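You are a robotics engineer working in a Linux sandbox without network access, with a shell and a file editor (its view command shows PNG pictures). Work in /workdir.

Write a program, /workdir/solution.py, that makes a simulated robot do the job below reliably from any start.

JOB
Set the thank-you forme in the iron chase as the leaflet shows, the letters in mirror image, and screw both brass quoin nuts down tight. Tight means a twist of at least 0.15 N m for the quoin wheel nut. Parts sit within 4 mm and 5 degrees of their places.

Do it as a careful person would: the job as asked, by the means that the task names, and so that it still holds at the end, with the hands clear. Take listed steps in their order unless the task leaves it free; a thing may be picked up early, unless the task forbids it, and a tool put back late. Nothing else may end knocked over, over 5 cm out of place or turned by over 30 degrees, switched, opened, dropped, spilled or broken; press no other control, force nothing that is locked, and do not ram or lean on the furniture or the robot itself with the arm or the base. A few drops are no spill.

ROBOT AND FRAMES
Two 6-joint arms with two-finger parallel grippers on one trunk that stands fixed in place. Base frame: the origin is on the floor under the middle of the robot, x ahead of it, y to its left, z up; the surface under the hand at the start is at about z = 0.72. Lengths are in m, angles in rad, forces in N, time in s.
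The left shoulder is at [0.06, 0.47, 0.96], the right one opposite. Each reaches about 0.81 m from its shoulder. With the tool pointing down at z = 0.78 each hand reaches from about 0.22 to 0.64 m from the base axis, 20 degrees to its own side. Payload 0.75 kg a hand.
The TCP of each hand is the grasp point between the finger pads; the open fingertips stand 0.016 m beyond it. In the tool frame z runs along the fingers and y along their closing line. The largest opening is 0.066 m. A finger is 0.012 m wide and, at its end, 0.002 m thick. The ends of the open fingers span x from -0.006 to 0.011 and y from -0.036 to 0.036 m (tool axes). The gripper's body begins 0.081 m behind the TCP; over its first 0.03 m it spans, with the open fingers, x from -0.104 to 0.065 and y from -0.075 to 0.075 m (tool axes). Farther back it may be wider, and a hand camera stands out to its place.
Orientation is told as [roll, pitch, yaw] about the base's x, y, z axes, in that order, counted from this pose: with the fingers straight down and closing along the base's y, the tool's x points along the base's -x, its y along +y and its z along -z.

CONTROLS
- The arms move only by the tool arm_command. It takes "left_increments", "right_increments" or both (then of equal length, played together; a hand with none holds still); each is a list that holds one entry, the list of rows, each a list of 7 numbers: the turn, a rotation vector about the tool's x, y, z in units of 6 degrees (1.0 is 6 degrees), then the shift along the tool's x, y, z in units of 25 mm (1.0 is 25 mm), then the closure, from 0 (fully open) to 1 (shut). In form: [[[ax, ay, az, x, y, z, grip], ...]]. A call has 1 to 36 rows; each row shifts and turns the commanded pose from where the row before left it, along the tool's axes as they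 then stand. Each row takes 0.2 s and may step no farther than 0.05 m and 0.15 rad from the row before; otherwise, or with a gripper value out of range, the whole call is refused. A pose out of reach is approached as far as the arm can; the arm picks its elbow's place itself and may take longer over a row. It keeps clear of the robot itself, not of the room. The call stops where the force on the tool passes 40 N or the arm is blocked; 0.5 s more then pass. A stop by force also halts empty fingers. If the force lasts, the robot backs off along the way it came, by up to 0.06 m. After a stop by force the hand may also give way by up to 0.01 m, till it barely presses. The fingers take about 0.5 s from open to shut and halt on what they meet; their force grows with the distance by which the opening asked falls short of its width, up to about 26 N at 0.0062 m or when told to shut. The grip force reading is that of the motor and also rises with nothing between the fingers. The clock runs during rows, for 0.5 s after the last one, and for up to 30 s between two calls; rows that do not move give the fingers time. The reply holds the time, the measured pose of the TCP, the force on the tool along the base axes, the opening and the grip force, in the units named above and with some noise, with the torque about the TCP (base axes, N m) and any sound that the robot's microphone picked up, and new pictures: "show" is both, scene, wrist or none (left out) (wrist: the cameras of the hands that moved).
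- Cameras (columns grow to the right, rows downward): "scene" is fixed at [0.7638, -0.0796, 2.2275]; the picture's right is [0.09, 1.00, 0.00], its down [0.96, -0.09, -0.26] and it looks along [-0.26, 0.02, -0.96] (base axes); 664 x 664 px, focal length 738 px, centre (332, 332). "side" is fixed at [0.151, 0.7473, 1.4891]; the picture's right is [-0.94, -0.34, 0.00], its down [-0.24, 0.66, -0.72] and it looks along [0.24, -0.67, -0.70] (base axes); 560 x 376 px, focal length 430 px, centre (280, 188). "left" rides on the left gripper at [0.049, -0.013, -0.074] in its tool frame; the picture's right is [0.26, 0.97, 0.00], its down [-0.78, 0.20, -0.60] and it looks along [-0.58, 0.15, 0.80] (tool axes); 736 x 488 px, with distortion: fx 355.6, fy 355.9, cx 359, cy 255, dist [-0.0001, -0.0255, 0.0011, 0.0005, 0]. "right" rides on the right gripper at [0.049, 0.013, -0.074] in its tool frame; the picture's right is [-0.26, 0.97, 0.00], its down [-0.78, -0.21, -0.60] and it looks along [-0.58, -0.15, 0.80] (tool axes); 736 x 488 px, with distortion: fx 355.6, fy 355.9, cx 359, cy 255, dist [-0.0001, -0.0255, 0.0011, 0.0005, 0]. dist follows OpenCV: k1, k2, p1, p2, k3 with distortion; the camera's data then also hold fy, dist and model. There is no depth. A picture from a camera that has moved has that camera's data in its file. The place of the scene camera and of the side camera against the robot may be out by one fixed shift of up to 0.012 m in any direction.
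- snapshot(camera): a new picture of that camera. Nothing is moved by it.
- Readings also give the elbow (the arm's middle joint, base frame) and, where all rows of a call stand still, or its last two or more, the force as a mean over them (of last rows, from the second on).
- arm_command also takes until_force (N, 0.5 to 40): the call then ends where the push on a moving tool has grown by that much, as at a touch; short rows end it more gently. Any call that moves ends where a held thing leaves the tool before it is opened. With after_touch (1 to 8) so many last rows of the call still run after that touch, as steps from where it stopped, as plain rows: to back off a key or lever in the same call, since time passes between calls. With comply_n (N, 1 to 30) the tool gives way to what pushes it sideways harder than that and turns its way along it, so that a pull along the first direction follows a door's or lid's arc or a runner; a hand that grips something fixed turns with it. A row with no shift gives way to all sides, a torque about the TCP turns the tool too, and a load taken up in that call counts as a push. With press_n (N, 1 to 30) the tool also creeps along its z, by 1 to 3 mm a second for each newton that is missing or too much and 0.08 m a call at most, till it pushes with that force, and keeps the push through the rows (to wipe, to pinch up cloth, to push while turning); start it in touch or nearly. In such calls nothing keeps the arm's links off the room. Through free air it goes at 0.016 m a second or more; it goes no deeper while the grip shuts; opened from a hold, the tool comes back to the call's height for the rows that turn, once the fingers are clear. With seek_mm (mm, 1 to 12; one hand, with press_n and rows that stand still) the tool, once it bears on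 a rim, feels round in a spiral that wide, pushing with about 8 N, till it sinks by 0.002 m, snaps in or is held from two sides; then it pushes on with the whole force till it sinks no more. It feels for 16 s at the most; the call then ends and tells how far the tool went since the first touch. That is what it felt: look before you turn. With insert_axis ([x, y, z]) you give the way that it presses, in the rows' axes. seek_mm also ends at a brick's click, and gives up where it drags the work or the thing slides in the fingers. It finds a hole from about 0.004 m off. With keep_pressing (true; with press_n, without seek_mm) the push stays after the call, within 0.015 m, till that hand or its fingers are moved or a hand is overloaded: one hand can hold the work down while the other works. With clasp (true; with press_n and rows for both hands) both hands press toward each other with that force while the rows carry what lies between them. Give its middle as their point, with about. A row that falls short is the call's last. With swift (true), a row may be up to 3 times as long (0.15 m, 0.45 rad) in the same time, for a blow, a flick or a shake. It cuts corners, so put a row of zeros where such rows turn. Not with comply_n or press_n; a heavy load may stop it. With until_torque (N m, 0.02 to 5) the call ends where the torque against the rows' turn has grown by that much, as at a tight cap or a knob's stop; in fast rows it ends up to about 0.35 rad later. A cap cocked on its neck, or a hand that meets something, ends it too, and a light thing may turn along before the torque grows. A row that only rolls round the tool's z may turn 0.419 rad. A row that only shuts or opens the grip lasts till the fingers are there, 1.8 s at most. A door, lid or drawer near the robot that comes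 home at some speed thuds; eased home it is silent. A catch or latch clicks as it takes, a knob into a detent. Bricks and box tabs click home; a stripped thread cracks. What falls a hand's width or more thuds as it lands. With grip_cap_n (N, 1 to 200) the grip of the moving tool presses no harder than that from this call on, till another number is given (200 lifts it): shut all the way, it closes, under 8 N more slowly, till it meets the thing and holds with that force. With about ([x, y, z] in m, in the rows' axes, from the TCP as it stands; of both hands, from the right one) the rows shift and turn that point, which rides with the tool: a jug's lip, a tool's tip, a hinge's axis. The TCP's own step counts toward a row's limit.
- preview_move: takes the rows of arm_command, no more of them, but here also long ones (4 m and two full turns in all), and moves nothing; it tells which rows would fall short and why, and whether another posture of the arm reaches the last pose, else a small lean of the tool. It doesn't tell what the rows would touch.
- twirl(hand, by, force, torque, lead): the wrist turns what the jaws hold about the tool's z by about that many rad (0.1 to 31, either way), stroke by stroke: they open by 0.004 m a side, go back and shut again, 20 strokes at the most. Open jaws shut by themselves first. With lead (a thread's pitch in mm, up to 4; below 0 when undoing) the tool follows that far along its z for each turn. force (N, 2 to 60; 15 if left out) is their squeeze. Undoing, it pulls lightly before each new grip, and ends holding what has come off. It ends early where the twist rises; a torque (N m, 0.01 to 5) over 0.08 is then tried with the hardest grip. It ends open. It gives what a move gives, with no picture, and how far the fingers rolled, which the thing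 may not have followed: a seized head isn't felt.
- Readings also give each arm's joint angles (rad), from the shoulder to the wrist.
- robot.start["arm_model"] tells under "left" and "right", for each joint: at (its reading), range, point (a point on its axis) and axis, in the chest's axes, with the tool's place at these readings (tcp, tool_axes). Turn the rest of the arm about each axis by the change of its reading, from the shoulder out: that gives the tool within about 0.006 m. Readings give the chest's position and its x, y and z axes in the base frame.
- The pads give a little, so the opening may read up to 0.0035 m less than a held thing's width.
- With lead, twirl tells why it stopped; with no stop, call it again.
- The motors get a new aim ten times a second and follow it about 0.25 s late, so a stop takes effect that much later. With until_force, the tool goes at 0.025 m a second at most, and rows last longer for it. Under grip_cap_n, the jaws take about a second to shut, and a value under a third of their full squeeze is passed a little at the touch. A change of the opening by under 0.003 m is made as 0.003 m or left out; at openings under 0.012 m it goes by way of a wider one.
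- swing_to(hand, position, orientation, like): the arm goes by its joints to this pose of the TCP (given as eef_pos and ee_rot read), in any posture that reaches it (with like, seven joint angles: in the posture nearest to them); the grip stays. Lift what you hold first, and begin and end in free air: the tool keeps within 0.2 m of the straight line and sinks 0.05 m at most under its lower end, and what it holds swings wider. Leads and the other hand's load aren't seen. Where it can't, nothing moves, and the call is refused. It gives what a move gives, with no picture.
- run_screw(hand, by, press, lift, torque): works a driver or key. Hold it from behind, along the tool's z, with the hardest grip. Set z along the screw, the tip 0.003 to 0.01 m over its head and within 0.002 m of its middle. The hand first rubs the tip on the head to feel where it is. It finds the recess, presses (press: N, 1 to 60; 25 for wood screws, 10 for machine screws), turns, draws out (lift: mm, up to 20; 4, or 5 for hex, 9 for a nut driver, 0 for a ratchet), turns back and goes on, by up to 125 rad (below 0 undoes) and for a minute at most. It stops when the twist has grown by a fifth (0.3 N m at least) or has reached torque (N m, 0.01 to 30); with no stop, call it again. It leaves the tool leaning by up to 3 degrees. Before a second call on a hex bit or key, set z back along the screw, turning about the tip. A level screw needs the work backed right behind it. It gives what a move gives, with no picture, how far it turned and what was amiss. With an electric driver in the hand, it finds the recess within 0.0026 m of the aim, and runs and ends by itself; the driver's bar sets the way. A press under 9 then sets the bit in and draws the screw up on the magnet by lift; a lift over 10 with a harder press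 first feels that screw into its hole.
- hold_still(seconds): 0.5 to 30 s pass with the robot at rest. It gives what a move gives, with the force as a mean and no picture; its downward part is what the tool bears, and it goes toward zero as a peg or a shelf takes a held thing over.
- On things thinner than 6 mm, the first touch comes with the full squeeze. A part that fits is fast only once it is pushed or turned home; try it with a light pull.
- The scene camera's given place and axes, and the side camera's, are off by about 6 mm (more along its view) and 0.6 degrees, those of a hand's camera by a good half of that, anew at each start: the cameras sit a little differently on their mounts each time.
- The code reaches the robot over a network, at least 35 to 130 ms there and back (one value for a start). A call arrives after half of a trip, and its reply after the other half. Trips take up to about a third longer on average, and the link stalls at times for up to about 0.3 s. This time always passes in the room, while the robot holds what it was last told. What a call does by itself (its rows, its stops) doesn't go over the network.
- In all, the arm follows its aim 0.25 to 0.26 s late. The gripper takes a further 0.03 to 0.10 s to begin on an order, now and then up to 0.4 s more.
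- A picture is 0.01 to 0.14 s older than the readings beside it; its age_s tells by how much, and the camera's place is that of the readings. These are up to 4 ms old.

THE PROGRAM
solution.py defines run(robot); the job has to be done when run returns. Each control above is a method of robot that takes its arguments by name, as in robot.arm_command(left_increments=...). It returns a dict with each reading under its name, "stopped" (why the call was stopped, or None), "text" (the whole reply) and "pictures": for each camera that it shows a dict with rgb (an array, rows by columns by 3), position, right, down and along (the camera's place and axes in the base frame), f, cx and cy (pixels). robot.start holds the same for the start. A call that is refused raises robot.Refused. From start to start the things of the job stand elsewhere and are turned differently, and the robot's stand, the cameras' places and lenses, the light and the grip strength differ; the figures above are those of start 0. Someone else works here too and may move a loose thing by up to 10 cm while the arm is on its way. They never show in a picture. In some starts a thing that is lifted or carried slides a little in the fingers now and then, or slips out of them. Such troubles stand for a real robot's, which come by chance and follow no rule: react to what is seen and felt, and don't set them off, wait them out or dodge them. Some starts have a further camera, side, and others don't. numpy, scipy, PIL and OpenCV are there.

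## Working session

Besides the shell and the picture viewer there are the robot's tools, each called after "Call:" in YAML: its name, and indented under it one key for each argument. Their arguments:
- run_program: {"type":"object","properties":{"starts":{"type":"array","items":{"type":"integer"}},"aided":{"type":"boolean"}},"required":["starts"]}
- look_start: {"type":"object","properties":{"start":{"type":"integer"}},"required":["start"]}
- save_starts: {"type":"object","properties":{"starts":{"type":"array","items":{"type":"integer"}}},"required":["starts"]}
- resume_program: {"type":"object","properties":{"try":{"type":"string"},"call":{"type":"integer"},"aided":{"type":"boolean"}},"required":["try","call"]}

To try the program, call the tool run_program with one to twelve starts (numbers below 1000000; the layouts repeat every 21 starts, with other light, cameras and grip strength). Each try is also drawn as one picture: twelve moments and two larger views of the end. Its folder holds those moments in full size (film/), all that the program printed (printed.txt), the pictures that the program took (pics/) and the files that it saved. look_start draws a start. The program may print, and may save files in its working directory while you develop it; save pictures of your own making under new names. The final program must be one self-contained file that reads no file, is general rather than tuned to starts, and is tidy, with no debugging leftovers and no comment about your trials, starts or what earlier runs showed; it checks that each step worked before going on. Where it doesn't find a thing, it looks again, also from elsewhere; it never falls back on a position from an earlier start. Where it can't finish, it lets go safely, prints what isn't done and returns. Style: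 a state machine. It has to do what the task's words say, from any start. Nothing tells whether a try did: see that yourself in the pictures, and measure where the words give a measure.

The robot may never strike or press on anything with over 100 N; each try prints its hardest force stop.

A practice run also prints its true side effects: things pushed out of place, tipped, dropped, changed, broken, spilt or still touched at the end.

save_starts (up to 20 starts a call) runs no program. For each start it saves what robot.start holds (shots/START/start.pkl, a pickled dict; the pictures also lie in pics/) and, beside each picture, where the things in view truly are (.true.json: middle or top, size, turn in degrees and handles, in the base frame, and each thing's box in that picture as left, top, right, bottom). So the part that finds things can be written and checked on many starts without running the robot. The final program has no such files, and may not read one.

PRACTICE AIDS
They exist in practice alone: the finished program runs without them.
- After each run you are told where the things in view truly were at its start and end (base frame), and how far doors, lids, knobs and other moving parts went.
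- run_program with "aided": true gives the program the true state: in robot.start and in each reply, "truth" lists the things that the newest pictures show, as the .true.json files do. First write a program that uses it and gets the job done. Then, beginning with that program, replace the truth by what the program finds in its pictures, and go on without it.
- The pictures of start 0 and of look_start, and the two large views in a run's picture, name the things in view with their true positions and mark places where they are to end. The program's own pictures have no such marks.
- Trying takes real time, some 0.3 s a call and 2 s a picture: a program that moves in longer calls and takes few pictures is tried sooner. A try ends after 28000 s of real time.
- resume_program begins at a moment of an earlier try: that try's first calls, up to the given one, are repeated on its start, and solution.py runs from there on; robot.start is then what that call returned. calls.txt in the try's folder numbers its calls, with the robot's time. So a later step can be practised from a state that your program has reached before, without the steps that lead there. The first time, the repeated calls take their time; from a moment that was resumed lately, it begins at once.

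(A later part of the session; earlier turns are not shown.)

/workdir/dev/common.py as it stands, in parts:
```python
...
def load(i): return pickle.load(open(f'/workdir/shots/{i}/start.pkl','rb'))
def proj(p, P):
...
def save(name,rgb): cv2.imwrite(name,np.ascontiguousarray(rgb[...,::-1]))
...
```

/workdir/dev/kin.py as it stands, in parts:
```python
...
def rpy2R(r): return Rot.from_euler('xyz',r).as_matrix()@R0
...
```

```bash
cd /workdir/dev; cat > t9.py <<'E'
from common import *
from kin import *
from scipy.optimize import least_squares
from scipy.ndimage import map_coordinates
import scipy.sparse as sp
np.set_printoptions(precision=2,suppress=True,linewidth=200)
cams=[]
def add(ds,s):
    d=ds[0]; p=d['pictures'][s]; Rm=rpy2R(d[s+'_ee_rot']); Rc=Rm.T@np.array([p['right'],p['down'],p['along']]).T; c=Rm.T@(p['position']-d[s+'_eef_pos'])
    cams.append(dict(s=s,R=Rot.from_matrix(Rc).as_matrix(),c=c,pics=[(d['pictures'][s],d[s+'_grip_width'],cv2.GaussianBlur(np.sqrt(d['pictures'][s]['rgb'].astype(np.float32).mean(2)),(0,0),.8)) for d in ds]))
for run in ('005_start2','005_start5'):
    log=pickle.load(open(f'../runs/{run}/log.pkl','rb'))
    for s in ('left','right'): add([d for d in log[1:] if d['tag']=='finger' and d['side']==s][:5],s)
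for i in list(range(20))+list(range(21,41)):
    d=load(i)
    for s in ('left','right'): add([d],s)
for s in ('left','right'):
    M=np.array([[*c['c']*1000,*Rot.from_matrix(c['R']).as_rotvec()*1000,c['pics'][0][0]['f'],c['pics'][0][0]['cx'],c['pics'][0][0]['cy']] for c in cams if c['s']==s]); print(s,M.mean(0),M.std(0))
def lines(m):
    a=np.array([m[0],0,m[2]]); b=np.array([m[1],0,m[2]]); c=np.array([m[3],0,-.04]); d=np.array([m[4],m[5],-.02]); e=np.array([m[0],m[6],m[2]])
    return [(a,b),(b,c),(e,d)]
S=[np.linspace(.2,.8,5),np.linspace(.05,.95,14),np.linspace(.06,.8,12)]
def pr(cam,k,x,m,ds=0):
    p,w,_=cam['pics'][k]; R=cam['R'] if x is None else Rot.from_rotvec(x[3:]).as_matrix()@cam['R']
    q=dict(p); q['position']=cam['c']+x[:3]; q['right'],q['down'],q['along']=R.T
    P=np.vstack([a+(s[:,None]+ds)*(b-a) for (a,b),s in zip(lines(m),S)])
    return proj(q,np.vstack([(P+[0,w/2,0])*[1,sg,1] for sg in (-1,1)]))
m=np.array([.0105,.0007,.017,-.012,.0175,.0125,.001]); X=np.zeros((len(cams),6))
sgn=np.r_[np.ones(5),np.ones(14),-np.ones(12)]; sgn=np.r_[sgn,-sgn]
def meas(cam,k,x,reach):
    u=pr(cam,k,x,m); t=pr(cam,k,x,m,.01)-u; t/=np.linalg.norm(t,axis=1)[:,None]; n=t[:,::-1]*[1,-1]*sgn[:,None]
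    o=np.arange(-reach-1,reach+2); G=u[:,None,None]+o[None,:,None,None]*n[:,None,None]+np.arange(-2,3)[None,None,:,None]*t[:,None,None]
    f=map_coordinates(cam['pics'][k][2],[G[...,1],G[...,0]],order=1,mode='nearest').mean(2); g=f[:,2:]-f[:,:-2]
    j=np.clip(g.argmax(1),1,g.shape[1]-2); r=np.arange(len(j)); a,b,c=g[r,j-1],g[r,j],g[r,j+1]
    gd=(b>.5)&(b>=a)&(b>=c)&(u[:,0]>5)&(u[:,0]<730)&(u[:,1]<482); off=np.where(gd,j-reach+0.5*(a-c)/(a-2*b+c-1e-9),0)
    return u+off[:,None]*n,n*gd[:,None]
sig=np.array([.002]*3+[.005]*3)
for it,reach in enumerate((30,24,16,10,6,4,3,3)):
    O=[[meas(c,k,x,reach) for k in range(len(c['pics']))] for c,x in zip(cams,X)]
    for _ in range(4):
        H=np.zeros((7+6*len(cams),)*2); g=np.zeros(len(H)); E=[]
        for i,(c,ob) in enumerate(zip(cams,O)):
            f=lambda z:np.concatenate([((pr(c,k,z[7:],z[:7])-u)*n).sum(1) for k,(u,n) in enumerate(ob)])
            z=np.r_[m,X[i]]; r=f(z); J=np.array([(f(z+np.eye(13)[j]*1e-6)-r)/1e-6 for j in range(13)]).T
            w=1/(1+(r/max(.5,reach/4))**2); I=np.r_[np.arange(7),7+6*i+np.arange(6)]
            H[np.ix_(I,I)]+=J.T@(J*w[:,None]); g[I]+=J.T@(r*w); H[I[7:],I[7:]]+=1/sig**2; g[I[7:]]+=X[i]/sig**2; E.append(np.median(abs(r[r!=0])))
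        H[:7,:7]+=np.eye(7)/.003**2
        dx=-np.linalg.solve(H,g); m=m+dx[:7]; X=X+dx[7:].reshape(-1,6)
print(m*1000,np.median(E),np.max(E)); print(X[:4]*1000); print(np.array(E[:4])); print(X.std(0)*1000,X[4::2].mean(0)*1000,X[5::2].mean(0)*1000)
ims=[]
for i,k in ((0,0),(1,3),(2,2),(9,0)):
    im=cams[i]['pics'][k][0]['rgb'].copy()
    for u in pr(cams[i],k,X[i],m): cv2.circle(im,(int(round(u[0])),int(round(u[1]))),1,(255,0,0),-1)
    ims.append(im[100:])
save('../tmp/a.png',np.vstack([np.hstack(ims[:2]),np.hstack(ims[2:])]))
E
time python3 t9.py
```

```text
left [  48.62  -12.87  -73.51 -543.92 -418.4  1264.37  355.6   359.    255.  ] [0.45 0.39 0.17 1.14 0.99 1.35 0.   0.   0.  ]
right [  48.61   12.86  -74.18 -448.21 -582.45 1759.15  355.6   359.    255.  ] [0.54 0.47 0.15 1.27 1.   1.16 0.   0.   0.  ]
[  8.44  -1.87  16.26 -12.98  16.66  12.26  -0.96] 0.15668184301867924 0.34616358441562256
[[  3.21  -2.36  -5.52  10.96   4.11  -7.83]
 [ -3.16  -0.57  -1.62  -8.93   0.03   9.71]
 [ -2.5   -0.99   1.45   6.37   3.43 -11.2 ]
 [  1.75  -1.77  -0.05  -2.3    3.04   7.59]]
[0.25 0.26 0.27 0.35]
[2.86 2.01 3.11 7.71 2.53 4.85] [-0.29  0.55  0.15  6.79 -0.16 -3.21] [ 0.32 -0.96 -0.17 -6.01 -0.19  3.06]
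real	0m5.734s
user	0m5.363s
sys	0m0.473s
```

View /workdir/tmp/a.png

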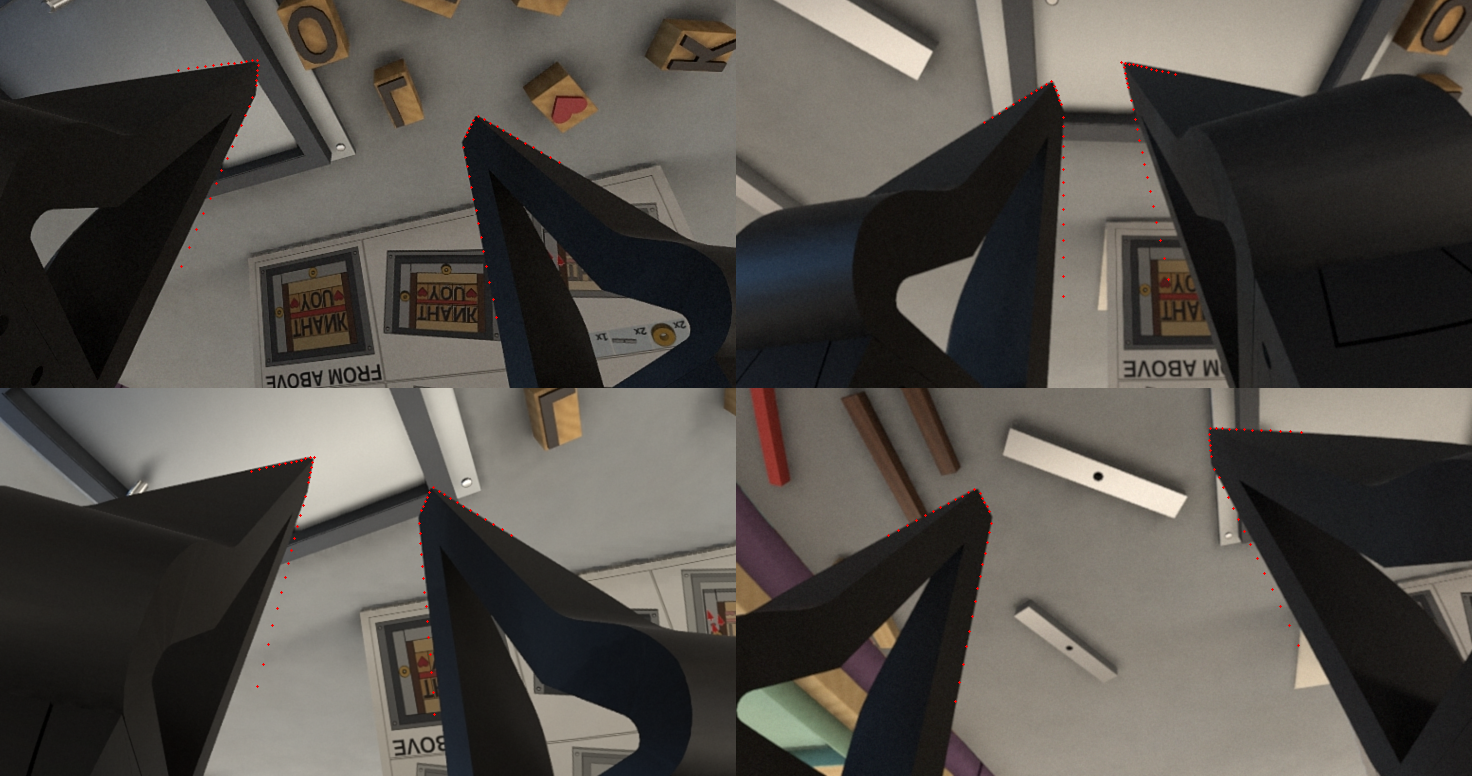

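```bash
cd /workdir/dev; python3 - <<'E'
s=open('t9.py').read()
s=s.replace("a=np.array([m[0],0,m[2]]); b=np.array([m[1],0,m[2]]); c=np.array([m[3],0,-.04])","a=np.array([m[0],m[8],m[2]]); b=np.array([m[1],m[8],m[2]]); c=np.array([m[3],m[7],-.04])")
s=s.replace("m=np.array([.0105,.0007,.017,-.012,.0175,.0125,.001])","m=np.array([.0085,-.0015,.016,-.012,.0165,.0125,.001,.002,0])")
s=s.replace("7+6*len","9+6*len").replace("z[7:],z[:7]","z[9:],z[:9]").replace("eye(13)","eye(15)").replace("range(13)","range(15)").replace("np.arange(7),7+6*i","np.arange(9),9+6*i").replace("I[7:]","I[9:]").replace("H[:7,:7]+=np.eye(7)","H[:9,:9]+=np.eye(9)").replace("dx[:7]","dx[:9]").replace("dx[7:]","dx[9:]")
s=s.replace("np.linspace(.05,.95,14),np.linspace(.06,.8,12)","np.linspace(.05,1.05,14),np.linspace(.06,1.1,12)")
open('t9.py','w').write(s)
E
python3 t9.py
```

```text
left [  48.62  -12.87  -73.51 -543.92 -418.4  1264.37  355.6   359.    255.  ] [0.45 0.39 0.17 1.14 0.99 1.35 0.   0.   0.  ]
right [  48.61   12.86  -74.18 -448.21 -582.45 1759.15  355.6   359.    255.  ] [0.54 0.47 0.15 1.27 1.   1.16 0.   0.   0.  ]
[  7.46  -2.29  16.25 -22.5   14.8   17.88   2.24   5.57   0.  ] 0.07152645924637833 0.13828474124373008
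[[ 3.91 -3.   -5.26  0.9   1.74  0.81]
 [-3.2  -0.25 -1.56 -3.14  1.47  3.27]
 [-1.98 -0.87  1.5   3.2   1.51 -0.62]
 [ 2.59 -1.56  0.35  3.17 -2.69  0.31]]
[0.1  0.09 0.08 0.13]
[3.11 2.02 3.18 3.24 2.37 3.48] [-0.35 -0.26  0.22 -0.87  0.23 -1.28] [ 0.32 -0.31 -0.1   0.43 -0.3   0.78]
```

View /workdir/tmp/a.png

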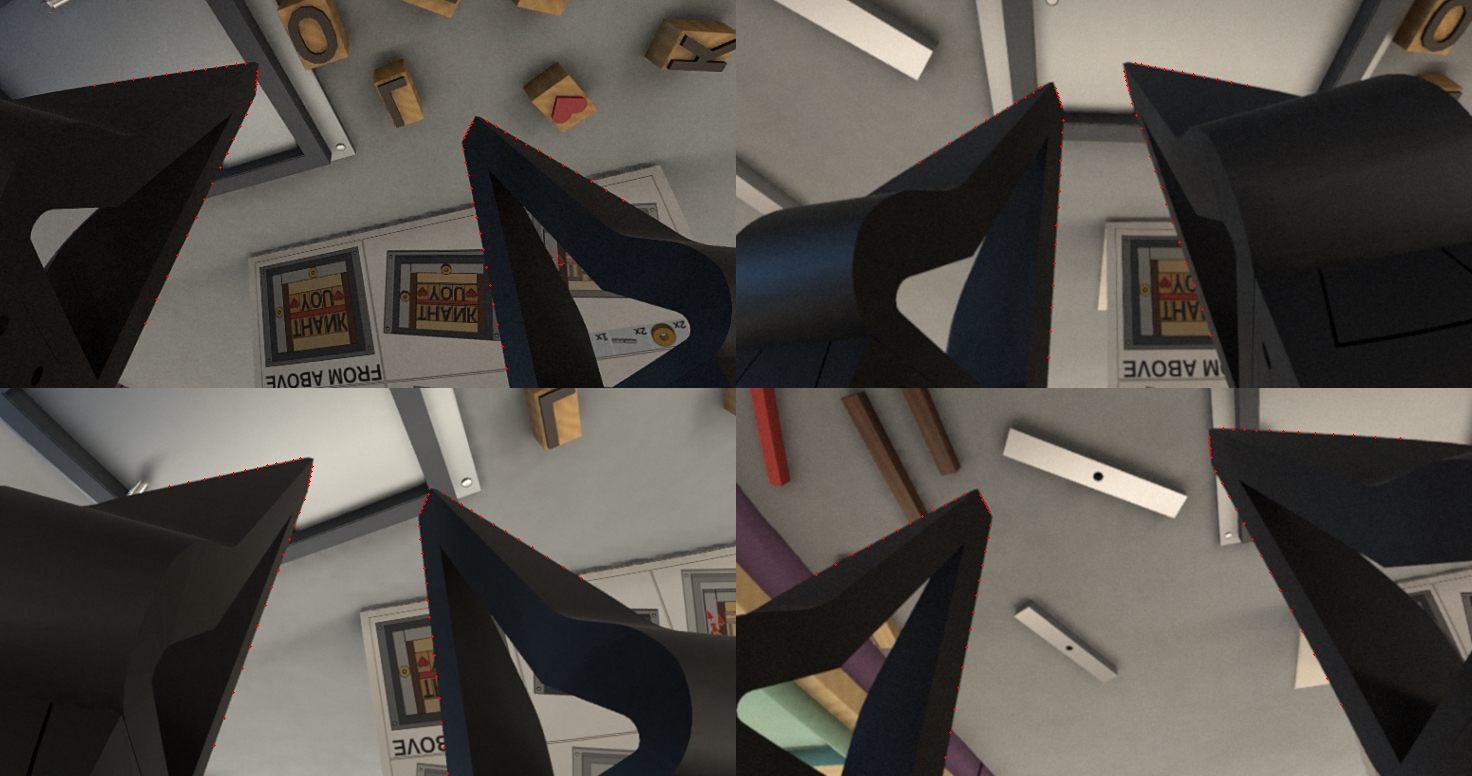

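```bash
cd /workdir; ls -la . dev runs tmp | head -120
```

```text
.:
total 44
drwxr-xr-x  8 agent agent 4096 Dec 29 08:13 .
drwxr-xr-x 22 root  root  4096 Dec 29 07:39 ..
drwxr-xr-x  2 agent agent 4096 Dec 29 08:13 dev
drwxr-xr-x  2 agent agent 4096 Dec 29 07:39 pics
drwxr-xr-x  9 agent agent 4096 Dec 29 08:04 runs
drwxr-xr-x 42 agent agent 4096 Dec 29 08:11 shots
-rw-r--r--  1 agent agent 5200 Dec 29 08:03 solution.py
drwxr-xr-x  3 agent agent 4096 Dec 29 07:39 start0
drwxr-xr-x  2 agent agent 4096 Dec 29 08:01 tmp

dev:
total 68
drwxr-xr-x 2 agent agent 4096 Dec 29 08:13 .
drwxr-xr-x 8 agent agent 4096 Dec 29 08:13 ..
-rw-r--r-- 1 agent agent 1358 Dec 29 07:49 arm0.py
-rw-r--r-- 1 agent agent 1468 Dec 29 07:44 base0.py
-rw-r--r-- 1 agent agent 1497 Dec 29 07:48 common.py
-rw-r--r-- 1 agent agent 1583 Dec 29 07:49 kin.py
-rw-r--r-- 1 agent agent 3884 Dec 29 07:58 sfm.py
-rw-r--r-- 1 agent agent  421 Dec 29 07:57 t1.py
-rw-r--r-- 1 agent agent 1999 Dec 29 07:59 t2.py
-rw-r--r-- 1 agent agent 4110 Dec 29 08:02 t3.py
-rw-r--r-- 1 agent agent 1306 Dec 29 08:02 t4.py
-rw-r--r-- 1 agent agent  671 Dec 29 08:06 t5.py
-rw-r--r-- 1 agent agent 2073 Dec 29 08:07 t6.py
-rw-r--r-- 1 agent agent 1448 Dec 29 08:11 t7.py
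-rw-r--r-- 1 agent agent 1011 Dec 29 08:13 t8.py
-rw-r--r-- 1 agent agent 3812 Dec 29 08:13 t9.py

runs:
total 36
drwxr-xr-x 9 agent agent 4096 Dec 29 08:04 .
drwxr-xr-x 8 agent agent 4096 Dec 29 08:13 ..
drwxr-xr-x 4 agent agent 4096 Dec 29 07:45 002_start0
drwxr-xr-x 4 agent agent 4096 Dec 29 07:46 003_start0
drwxr-xr-x 4 agent agent 4096 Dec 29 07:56 004_start0
drwxr-xr-x 4 agent agent 4096 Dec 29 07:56 004_start1
drwxr-xr-x 4 agent agent 4096 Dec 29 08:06 005_start0
drwxr-xr-x 4 agent agent 4096 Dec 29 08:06 005_start2
drwxr-xr-x 4 agent agent 4096 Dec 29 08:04 005_start5

tmp:
total 73408
drwxr-xr-x 2 agent agent     4096 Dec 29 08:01 .
drwxr-xr-x 8 agent agent     4096 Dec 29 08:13 ..
-rw-r--r-- 1 agent agent 31980007 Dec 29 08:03 P_004_start0.pkl
-rw-r--r-- 1 agent agent 30902028 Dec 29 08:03 P_004_start1.pkl
-rw-r--r-- 1 agent agent  1529232 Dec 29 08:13 a.png
-rw-r--r-- 1 agent agent  1986591 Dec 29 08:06 b.png
-rw-r--r-- 1 agent agent  4214439 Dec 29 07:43 m0.png
-rw-r--r-- 1 agent agent  4123651 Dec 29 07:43 m1.png
-rw-r--r-- 1 agent agent      455 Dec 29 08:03 o1
-rw-r--r-- 1 agent agent   206293 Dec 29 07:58 sfm_004_start0.pkl
-rw-r--r-- 1 agent agent   197069 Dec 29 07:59 sfm_004_start1.pkl
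```

```bash
cd /workdir; cat dev/common.py; echo ------; cat dev/kin.py; echo ------; cat dev/arm0.py; echo -----; cat solution.py
```

```text
import pickle, json, numpy as np, cv2, glob, os
def load(i): return pickle.load(open(f'/workdir/shots/{i}/start.pkl','rb'))
def proj(p, P):
    P=np.asarray(P,float); d=P-np.asarray(p['position'])
    x=d@np.asarray(p['right']); y=d@np.asarray(p['down']); z=d@np.asarray(p['along'])
    z=np.where(z>1e-4,z,1e-4)
    x=x/z; y=y/z
    if 'dist' in p:
        k1,k2,p1,p2,k3=p['dist']; r2=np.minimum(x*x+y*y,2.2)
        s=1+k1*r2+k2*r2*r2+k3*r2**3
        x,y=x*s+2*p1*x*y+p2*(r2+2*x*x), y*s+p1*(r2+2*y*y)+2*p2*x*y
    return np.stack([p['f']*x+p['cx'], p.get('fy',p['f'])*y+p['cy']],-1)
def ortho(p,x0,x1,y0,y1,z,res):
    xs=np.arange(x1,x0,-res); ys=np.arange(y1,y0,-res)
    X,Y=np.meshgrid(xs,ys,indexing='ij')
    uv=proj(p,np.stack([X,Y,np.full_like(X,z)],-1)).astype(np.float32)
    return cv2.remap(p['rgb'],uv[...,0],uv[...,1],cv2.INTER_CUBIC)
def save(name,rgb): cv2.imwrite(name,np.ascontiguousarray(rgb[...,::-1]))
def loadpic(path):
    p=json.load(open(path.replace('.png','.json'))); p['rgb']=cv2.imread(path)[...,::-1].copy()
    for k in ('position','right','down','along'): p[k]=np.array(p[k])
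    return p
def undist(p,uv):
    K=np.array([[p['f'],0,p['cx']],[0,p.get('fy',p['f']),p['cy']],[0,0,1.]])
    d=np.array(p.get('dist',[0,0,0,0,0.]),float)
    return cv2.undistortPointsIter(np.array(uv,float).reshape(-1,1,2),K,d,None,None,(3,50,1e-9)).reshape(-1,2)
def crop(p,x0,y0,x1,y1,s):
    return cv2.resize(p['rgb'][y0:y1,x0:x1],None,fx=s,fy=s,interpolation=cv2.INTER_CUBIC)
------
import numpy as np, cv2, pickle
from scipy.spatial.transform import Rotation as Rot
R0=np.diag([-1.,1,-1])
def rpy2R(r): return Rot.from_euler('xyz',r).as_matrix()@R0
def R2rpy(R): return Rot.from_matrix(R@R0).as_euler('xyz')
def Rx(a): c,s=np.cos(a),np.sin(a); return np.array([[1,0,0],[0,c,-s],[0,s,c]])
def Ry(a): c,s=np.cos(a),np.sin(a); return np.array([[c,0,s],[0,1,0],[-s,0,c]])
def Rz(a): c,s=np.cos(a),np.sin(a); return np.array([[c,-s,0],[s,c,0],[0,0,1]])
FL=np.array([[0,0,1.],[0,1,0],[-1,0,0]])
SH={'left':np.array([.06,.47,.96]),'right':np.array([.06,-.47,.96])}
SG={'left':np.array([-1,1,1,-1,1,-1.]),'right':np.ones(6)}
LO=np.array([-3.054,-1.815,0.035,-3.054,-1.8326,-3.054]); HI=np.array([3.054,1.2217,3.107,3.054,2.199,3.054])
LT=0.2
def q6(side,j): return np.array(j)[[0,1,3,4,5,6]]*SG[side]
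def fk(side,q):
    A=Rz(q[0]); B=A@Ry(q[1]); e=SH[side]+B@[.06,0,.3]
    C=A@Ry(q[1]+q[2]-np.pi/2); w=e+C@[.3,0,0]
    F=C@Rx(q[3])@Ry(q[4])@Rx(q[5])
    return w+F[:,0]*LT, F@FL
def ik(side,p,R):
    w=np.asarray(p)-R[:,2]*LT-SH[side]
    a=np.arctan2(w[1],w[0]); r=np.hypot(w[0],w[1]); d=np.hypot(r,w[2]); L1=np.hypot(.3,.06); o=np.arctan2(.06,.3)
    if d>L1+.3-1e-4: return None
    q1=np.arctan2(r,w[2])-np.arccos((L1*L1+d*d-.09)/(2*L1*d))-o
    q2=np.pi-np.arccos((L1*L1+.09-d*d)/(2*L1*.3))+o
    M=(Rz(a)@Ry(q1+q2-np.pi/2)).T@R@FL.T
    q4=np.arccos(np.clip(M[0,0],-1,1)); q3=np.arctan2(M[1,0],-M[2,0]); q5=np.arctan2(M[0,1],M[0,2])
    return np.array([a,q1,q2,q3,q4,q5])
def ok(q,m=0.04): return q is not None and np.all(q>LO+m) and np.all(q<HI-m) and q[2]>0.42
------
class Arm:
    def __init__(s,robot,side,log):
        s.r=robot; s.side=side; s.last=robot.start; s.g=0; s.log=log
        s.p,s.R=s.pose()
    def pose(s): return np.array(s.last[s.side+'_eef_pos']), rpy2R(s.last[s.side+'_ee_rot'])
    def rows(s,path,g=None,hold=0):
        if g is not None: s.g=g
        out=[]
        for p,R in path:
            out.append([*(Rot.from_matrix(s.R.T@R).as_rotvec()/np.radians(6)),*(s.R.T@(p-s.p)/0.025),s.g])
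            s.p=np.array(p,float); s.R=R
        out+=[[0,0,0,0,0,0,s.g]]*hold
        return [[float(v) for v in r] for r in out]
    def jpath(s,q,step=0.04,turn=0.13):
        q0=ik(s.side,s.p,s.R)
        for n in range(1,200):
            path=[fk(s.side,q0+(q-q0)*i/n) for i in range(n+1)]
            if all(np.linalg.norm(a[0]-b[0])<step and Rot.from_matrix(a[1].T@b[1]).magnitude()<turn for a,b in zip(path,path[1:])): break
        return path[1:]
    def goq(s,q,tag='',show=None,step=0.04,turn=0.13,g=None,hold=0,**k):
        rows=s.rows(s.jpath(q,step,turn),g,hold)
        while len(rows)>36:
            s.r.arm_command(**{s.side+'_increments':[rows[:30]]}); rows=rows[30:]
        if show: k['show']=show
        s.last=s.r.arm_command(**{s.side+'_increments':[rows]},**k)
        d=dict(s.last); d.pop('truth',None); d.update(side=s.side,qc=q,tag=tag); s.log.append(d)
        return s.last
-----
import numpy as np, cv2, pickle
from scipy.spatial.transform import Rotation as Rot
R0=np.diag([-1.,1,-1])
def rpy2R(r): return Rot.from_euler('xyz',r).as_matrix()@R0
def R2rpy(R): return Rot.from_matrix(R@R0).as_euler('xyz')
def Rx(a): c,s=np.cos(a),np.sin(a); return np.array([[1,0,0],[0,c,-s],[0,s,c]])
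def Ry(a): c,s=np.cos(a),np.sin(a); return np.array([[c,0,s],[0,1,0],[-s,0,c]])
def Rz(a): c,s=np.cos(a),np.sin(a); return np.array([[c,-s,0],[s,c,0],[0,0,1]])
FL=np.array([[0,0,1.],[0,1,0],[-1,0,0]])
SH={'left':np.array([.06,.47,.96]),'right':np.array([.06,-.47,.96])}
SG={'left':np.array([-1,1,1,-1,1,-1.]),'right':np.ones(6)}
LO=np.array([-3.054,-1.815,0.035,-3.054,-1.8326,-3.054]); HI=np.array([3.054,1.2217,3.107,3.054,2.199,3.054])
LT=0.2
def q6(side,j): return np.array(j)[[0,1,3,4,5,6]]*SG[side]
def fk(side,q):
    A=Rz(q[0]); B=A@Ry(q[1]); e=SH[side]+B@[.06,0,.3]
    C=A@Ry(q[1]+q[2]-np.pi/2); w=e+C@[.3,0,0]
    F=C@Rx(q[3])@Ry(q[4])@Rx(q[5])
    return w+F[:,0]*LT, F@FL
def ik(side,p,R):
    w=np.asarray(p)-R[:,2]*LT-SH[side]
    a=np.arctan2(w[1],w[0]); r=np.hypot(w[0],w[1]); d=np.hypot(r,w[2]); L1=np.hypot(.3,.06); o=np.arctan2(.06,.3)
    if d>L1+.3-1e-4: return None
    q1=np.arctan2(r,w[2])-np.arccos((L1*L1+d*d-.09)/(2*L1*d))-o
    q2=np.pi-np.arccos((L1*L1+.09-d*d)/(2*L1*.3))+o
    M=(Rz(a)@Ry(q1+q2-np.pi/2)).T@R@FL.T
    q4=np.arccos(np.clip(M[0,0],-1,1)); q3=np.arctan2(M[1,0],-M[2,0]); q5=np.arctan2(M[0,1],M[0,2])
    return np.array([a,q1,q2,q3,q4,q5])
def ok(q,m=0.04): return q is not None and np.all(q>LO+m) and np.all(q<HI-m) and q[2]>0.42
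class Arm:
    def __init__(s,robot,side,log):
        s.r=robot; s.side=side; s.last=robot.start; s.g=0; s.log=log
        s.p,s.R=s.pose()
    def pose(s): return np.array(s.last[s.side+'_eef_pos']), rpy2R(s.last[s.side+'_ee_rot'])
    def rows(s,path,g=None,hold=0):
        if g is not None: s.g=g
        out=[]
        for p,R in path:
            out.append([*(Rot.from_matrix(s.R.T@R).as_rotvec()/np.radians(6)),*(s.R.T@(p-s.p)/0.025),s.g])
            s.p=np.array(p,float); s.R=R
        out+=[[0,0,0,0,0,0,s.g]]*hold
        return [[float(v) for v in r] for r in out]
    def jpath(s,q,step=0.04,turn=0.13):
        q0=ik(s.side,s.p,s.R)
        for n in range(1,200):
            path=[fk(s.side,q0+(q-q0)*i/n) for i in range(n+1)]
            if all(np.linalg.norm(a[0]-b[0])<step and Rot.from_matrix(a[1].T@b[1]).magnitude()<turn for a,b in zip(path,path[1:])): break
        return path[1:]
    def goq(s,q,tag='',show=None,step=0.04,turn=0.13,g=None,hold=0,**k):
        rows=s.rows(s.jpath(q,step,turn),g,hold)
        while len(rows)>36:
            s.r.arm_command(**{s.side+'_increments':[rows[:30]]}); rows=rows[30:]
        if show: k['show']=show
        s.last=s.r.arm_command(**{s.side+'_increments':[rows]},**k)
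        d=dict(s.last); d.pop('truth',None); d.update(side=s.side,qc=q,tag=tag); s.log.append(d)
        return s.last
def run(robot):
    log=[dict(robot.start)]
    A={s:Arm(robot,s,log) for s in ('left','right')}
    home={'left':ik('left',[0.33,0.42,0.97],rpy2R([0,0,0])),'right':ik('right',[0.33,-0.42,0.97],rpy2R([0,0,0]))}
    A['right'].goq(home['right'],'home',hold=2)
    r=A['left'].goq(home['left'],'home',hold=2,show='scene')
    T={(t['name'],tuple(t['centre'])):t for t in robot.start['truth']+r['truth']}
    first=abs(robot.start['left_eef_pos'][0]-0.3479)<0.002 and abs(robot.start['left_eef_pos'][1]-0.0536)<0.002
    items=[(k[0],np.array(k[1])) for k in T]
    if first: items+=[('E',np.array([.41,.31,.732])),('L',np.array([.555,.12,.732])),('nut',np.array([.295,.215,.725])),('nut',np.array([.257,.277,.725]))]
    else: items=[i for i in items if 'quoin' in i[0]]
    for side in ('left','right'):
        a=A[side]
        q=ik(side,[0.47,0.12 if side=='left' else -0.14,0.88],Rz(0.3 if side=='right' else -0.6)@Ry(-0.1)@R0)
        a.goq(q,'base',hold=2)
        for g in (0,0.3,0.5,0.7,0.85,1,0):
            a.goq(q,'finger',g=g,hold=5,show='wrist')
        for name,c in items:
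            if (c[1]>-0.05)!=(side=='left'): continue
            az=np.arctan2(*(c-SH[side])[1::-1])
            for k,(dy,pitch,h) in enumerate(((0,.35,.15),(1.3,0.1,.13),(-1.3,0.1,.13))):
                if k and not ('nut' in name or 'quoin' in name or 'heart' in name or ' k ' in name): continue
                for pp in np.arange(pitch,-0.6,-.1):
                    R=Rz(az+dy)@Ry(pp)@R0
                    p=np.r_[c[:2],.735]-R@np.array([-.31,0,.95])*h-R@[.049,0,-.074]
                    p[2]=max(p[2],.79)
                    q=ik(side,p,R)
                    if ok(q): a.goq(q,'item '+name,show='wrist',hold=2); break
        a.goq(home[side],'home',hold=2)
    if first:
        a=A['right']; R=Rz(0.5)@Ry(-.15)@R0
        for z in (.80,.77,.76,.755,.75,.745,.74,.735,.73,.725,.72,.715,.71,.72,.73,.74,.75,.76,.8):
            r=a.goq(ik('right',[.49,-.10,z],R),'press',hold=2,g=1)
            print(z,r['right_eef_pos'],r['right_ee_rot'],r['right_mean force'],r['stopped'],r['right_grip_width'],r['right_gripper_force'])
            if r['stopped']: print(r['text']); break
    for d in log: d.pop('truth',None)
    pickle.dump(log,open('log.pkl','wb'))
```

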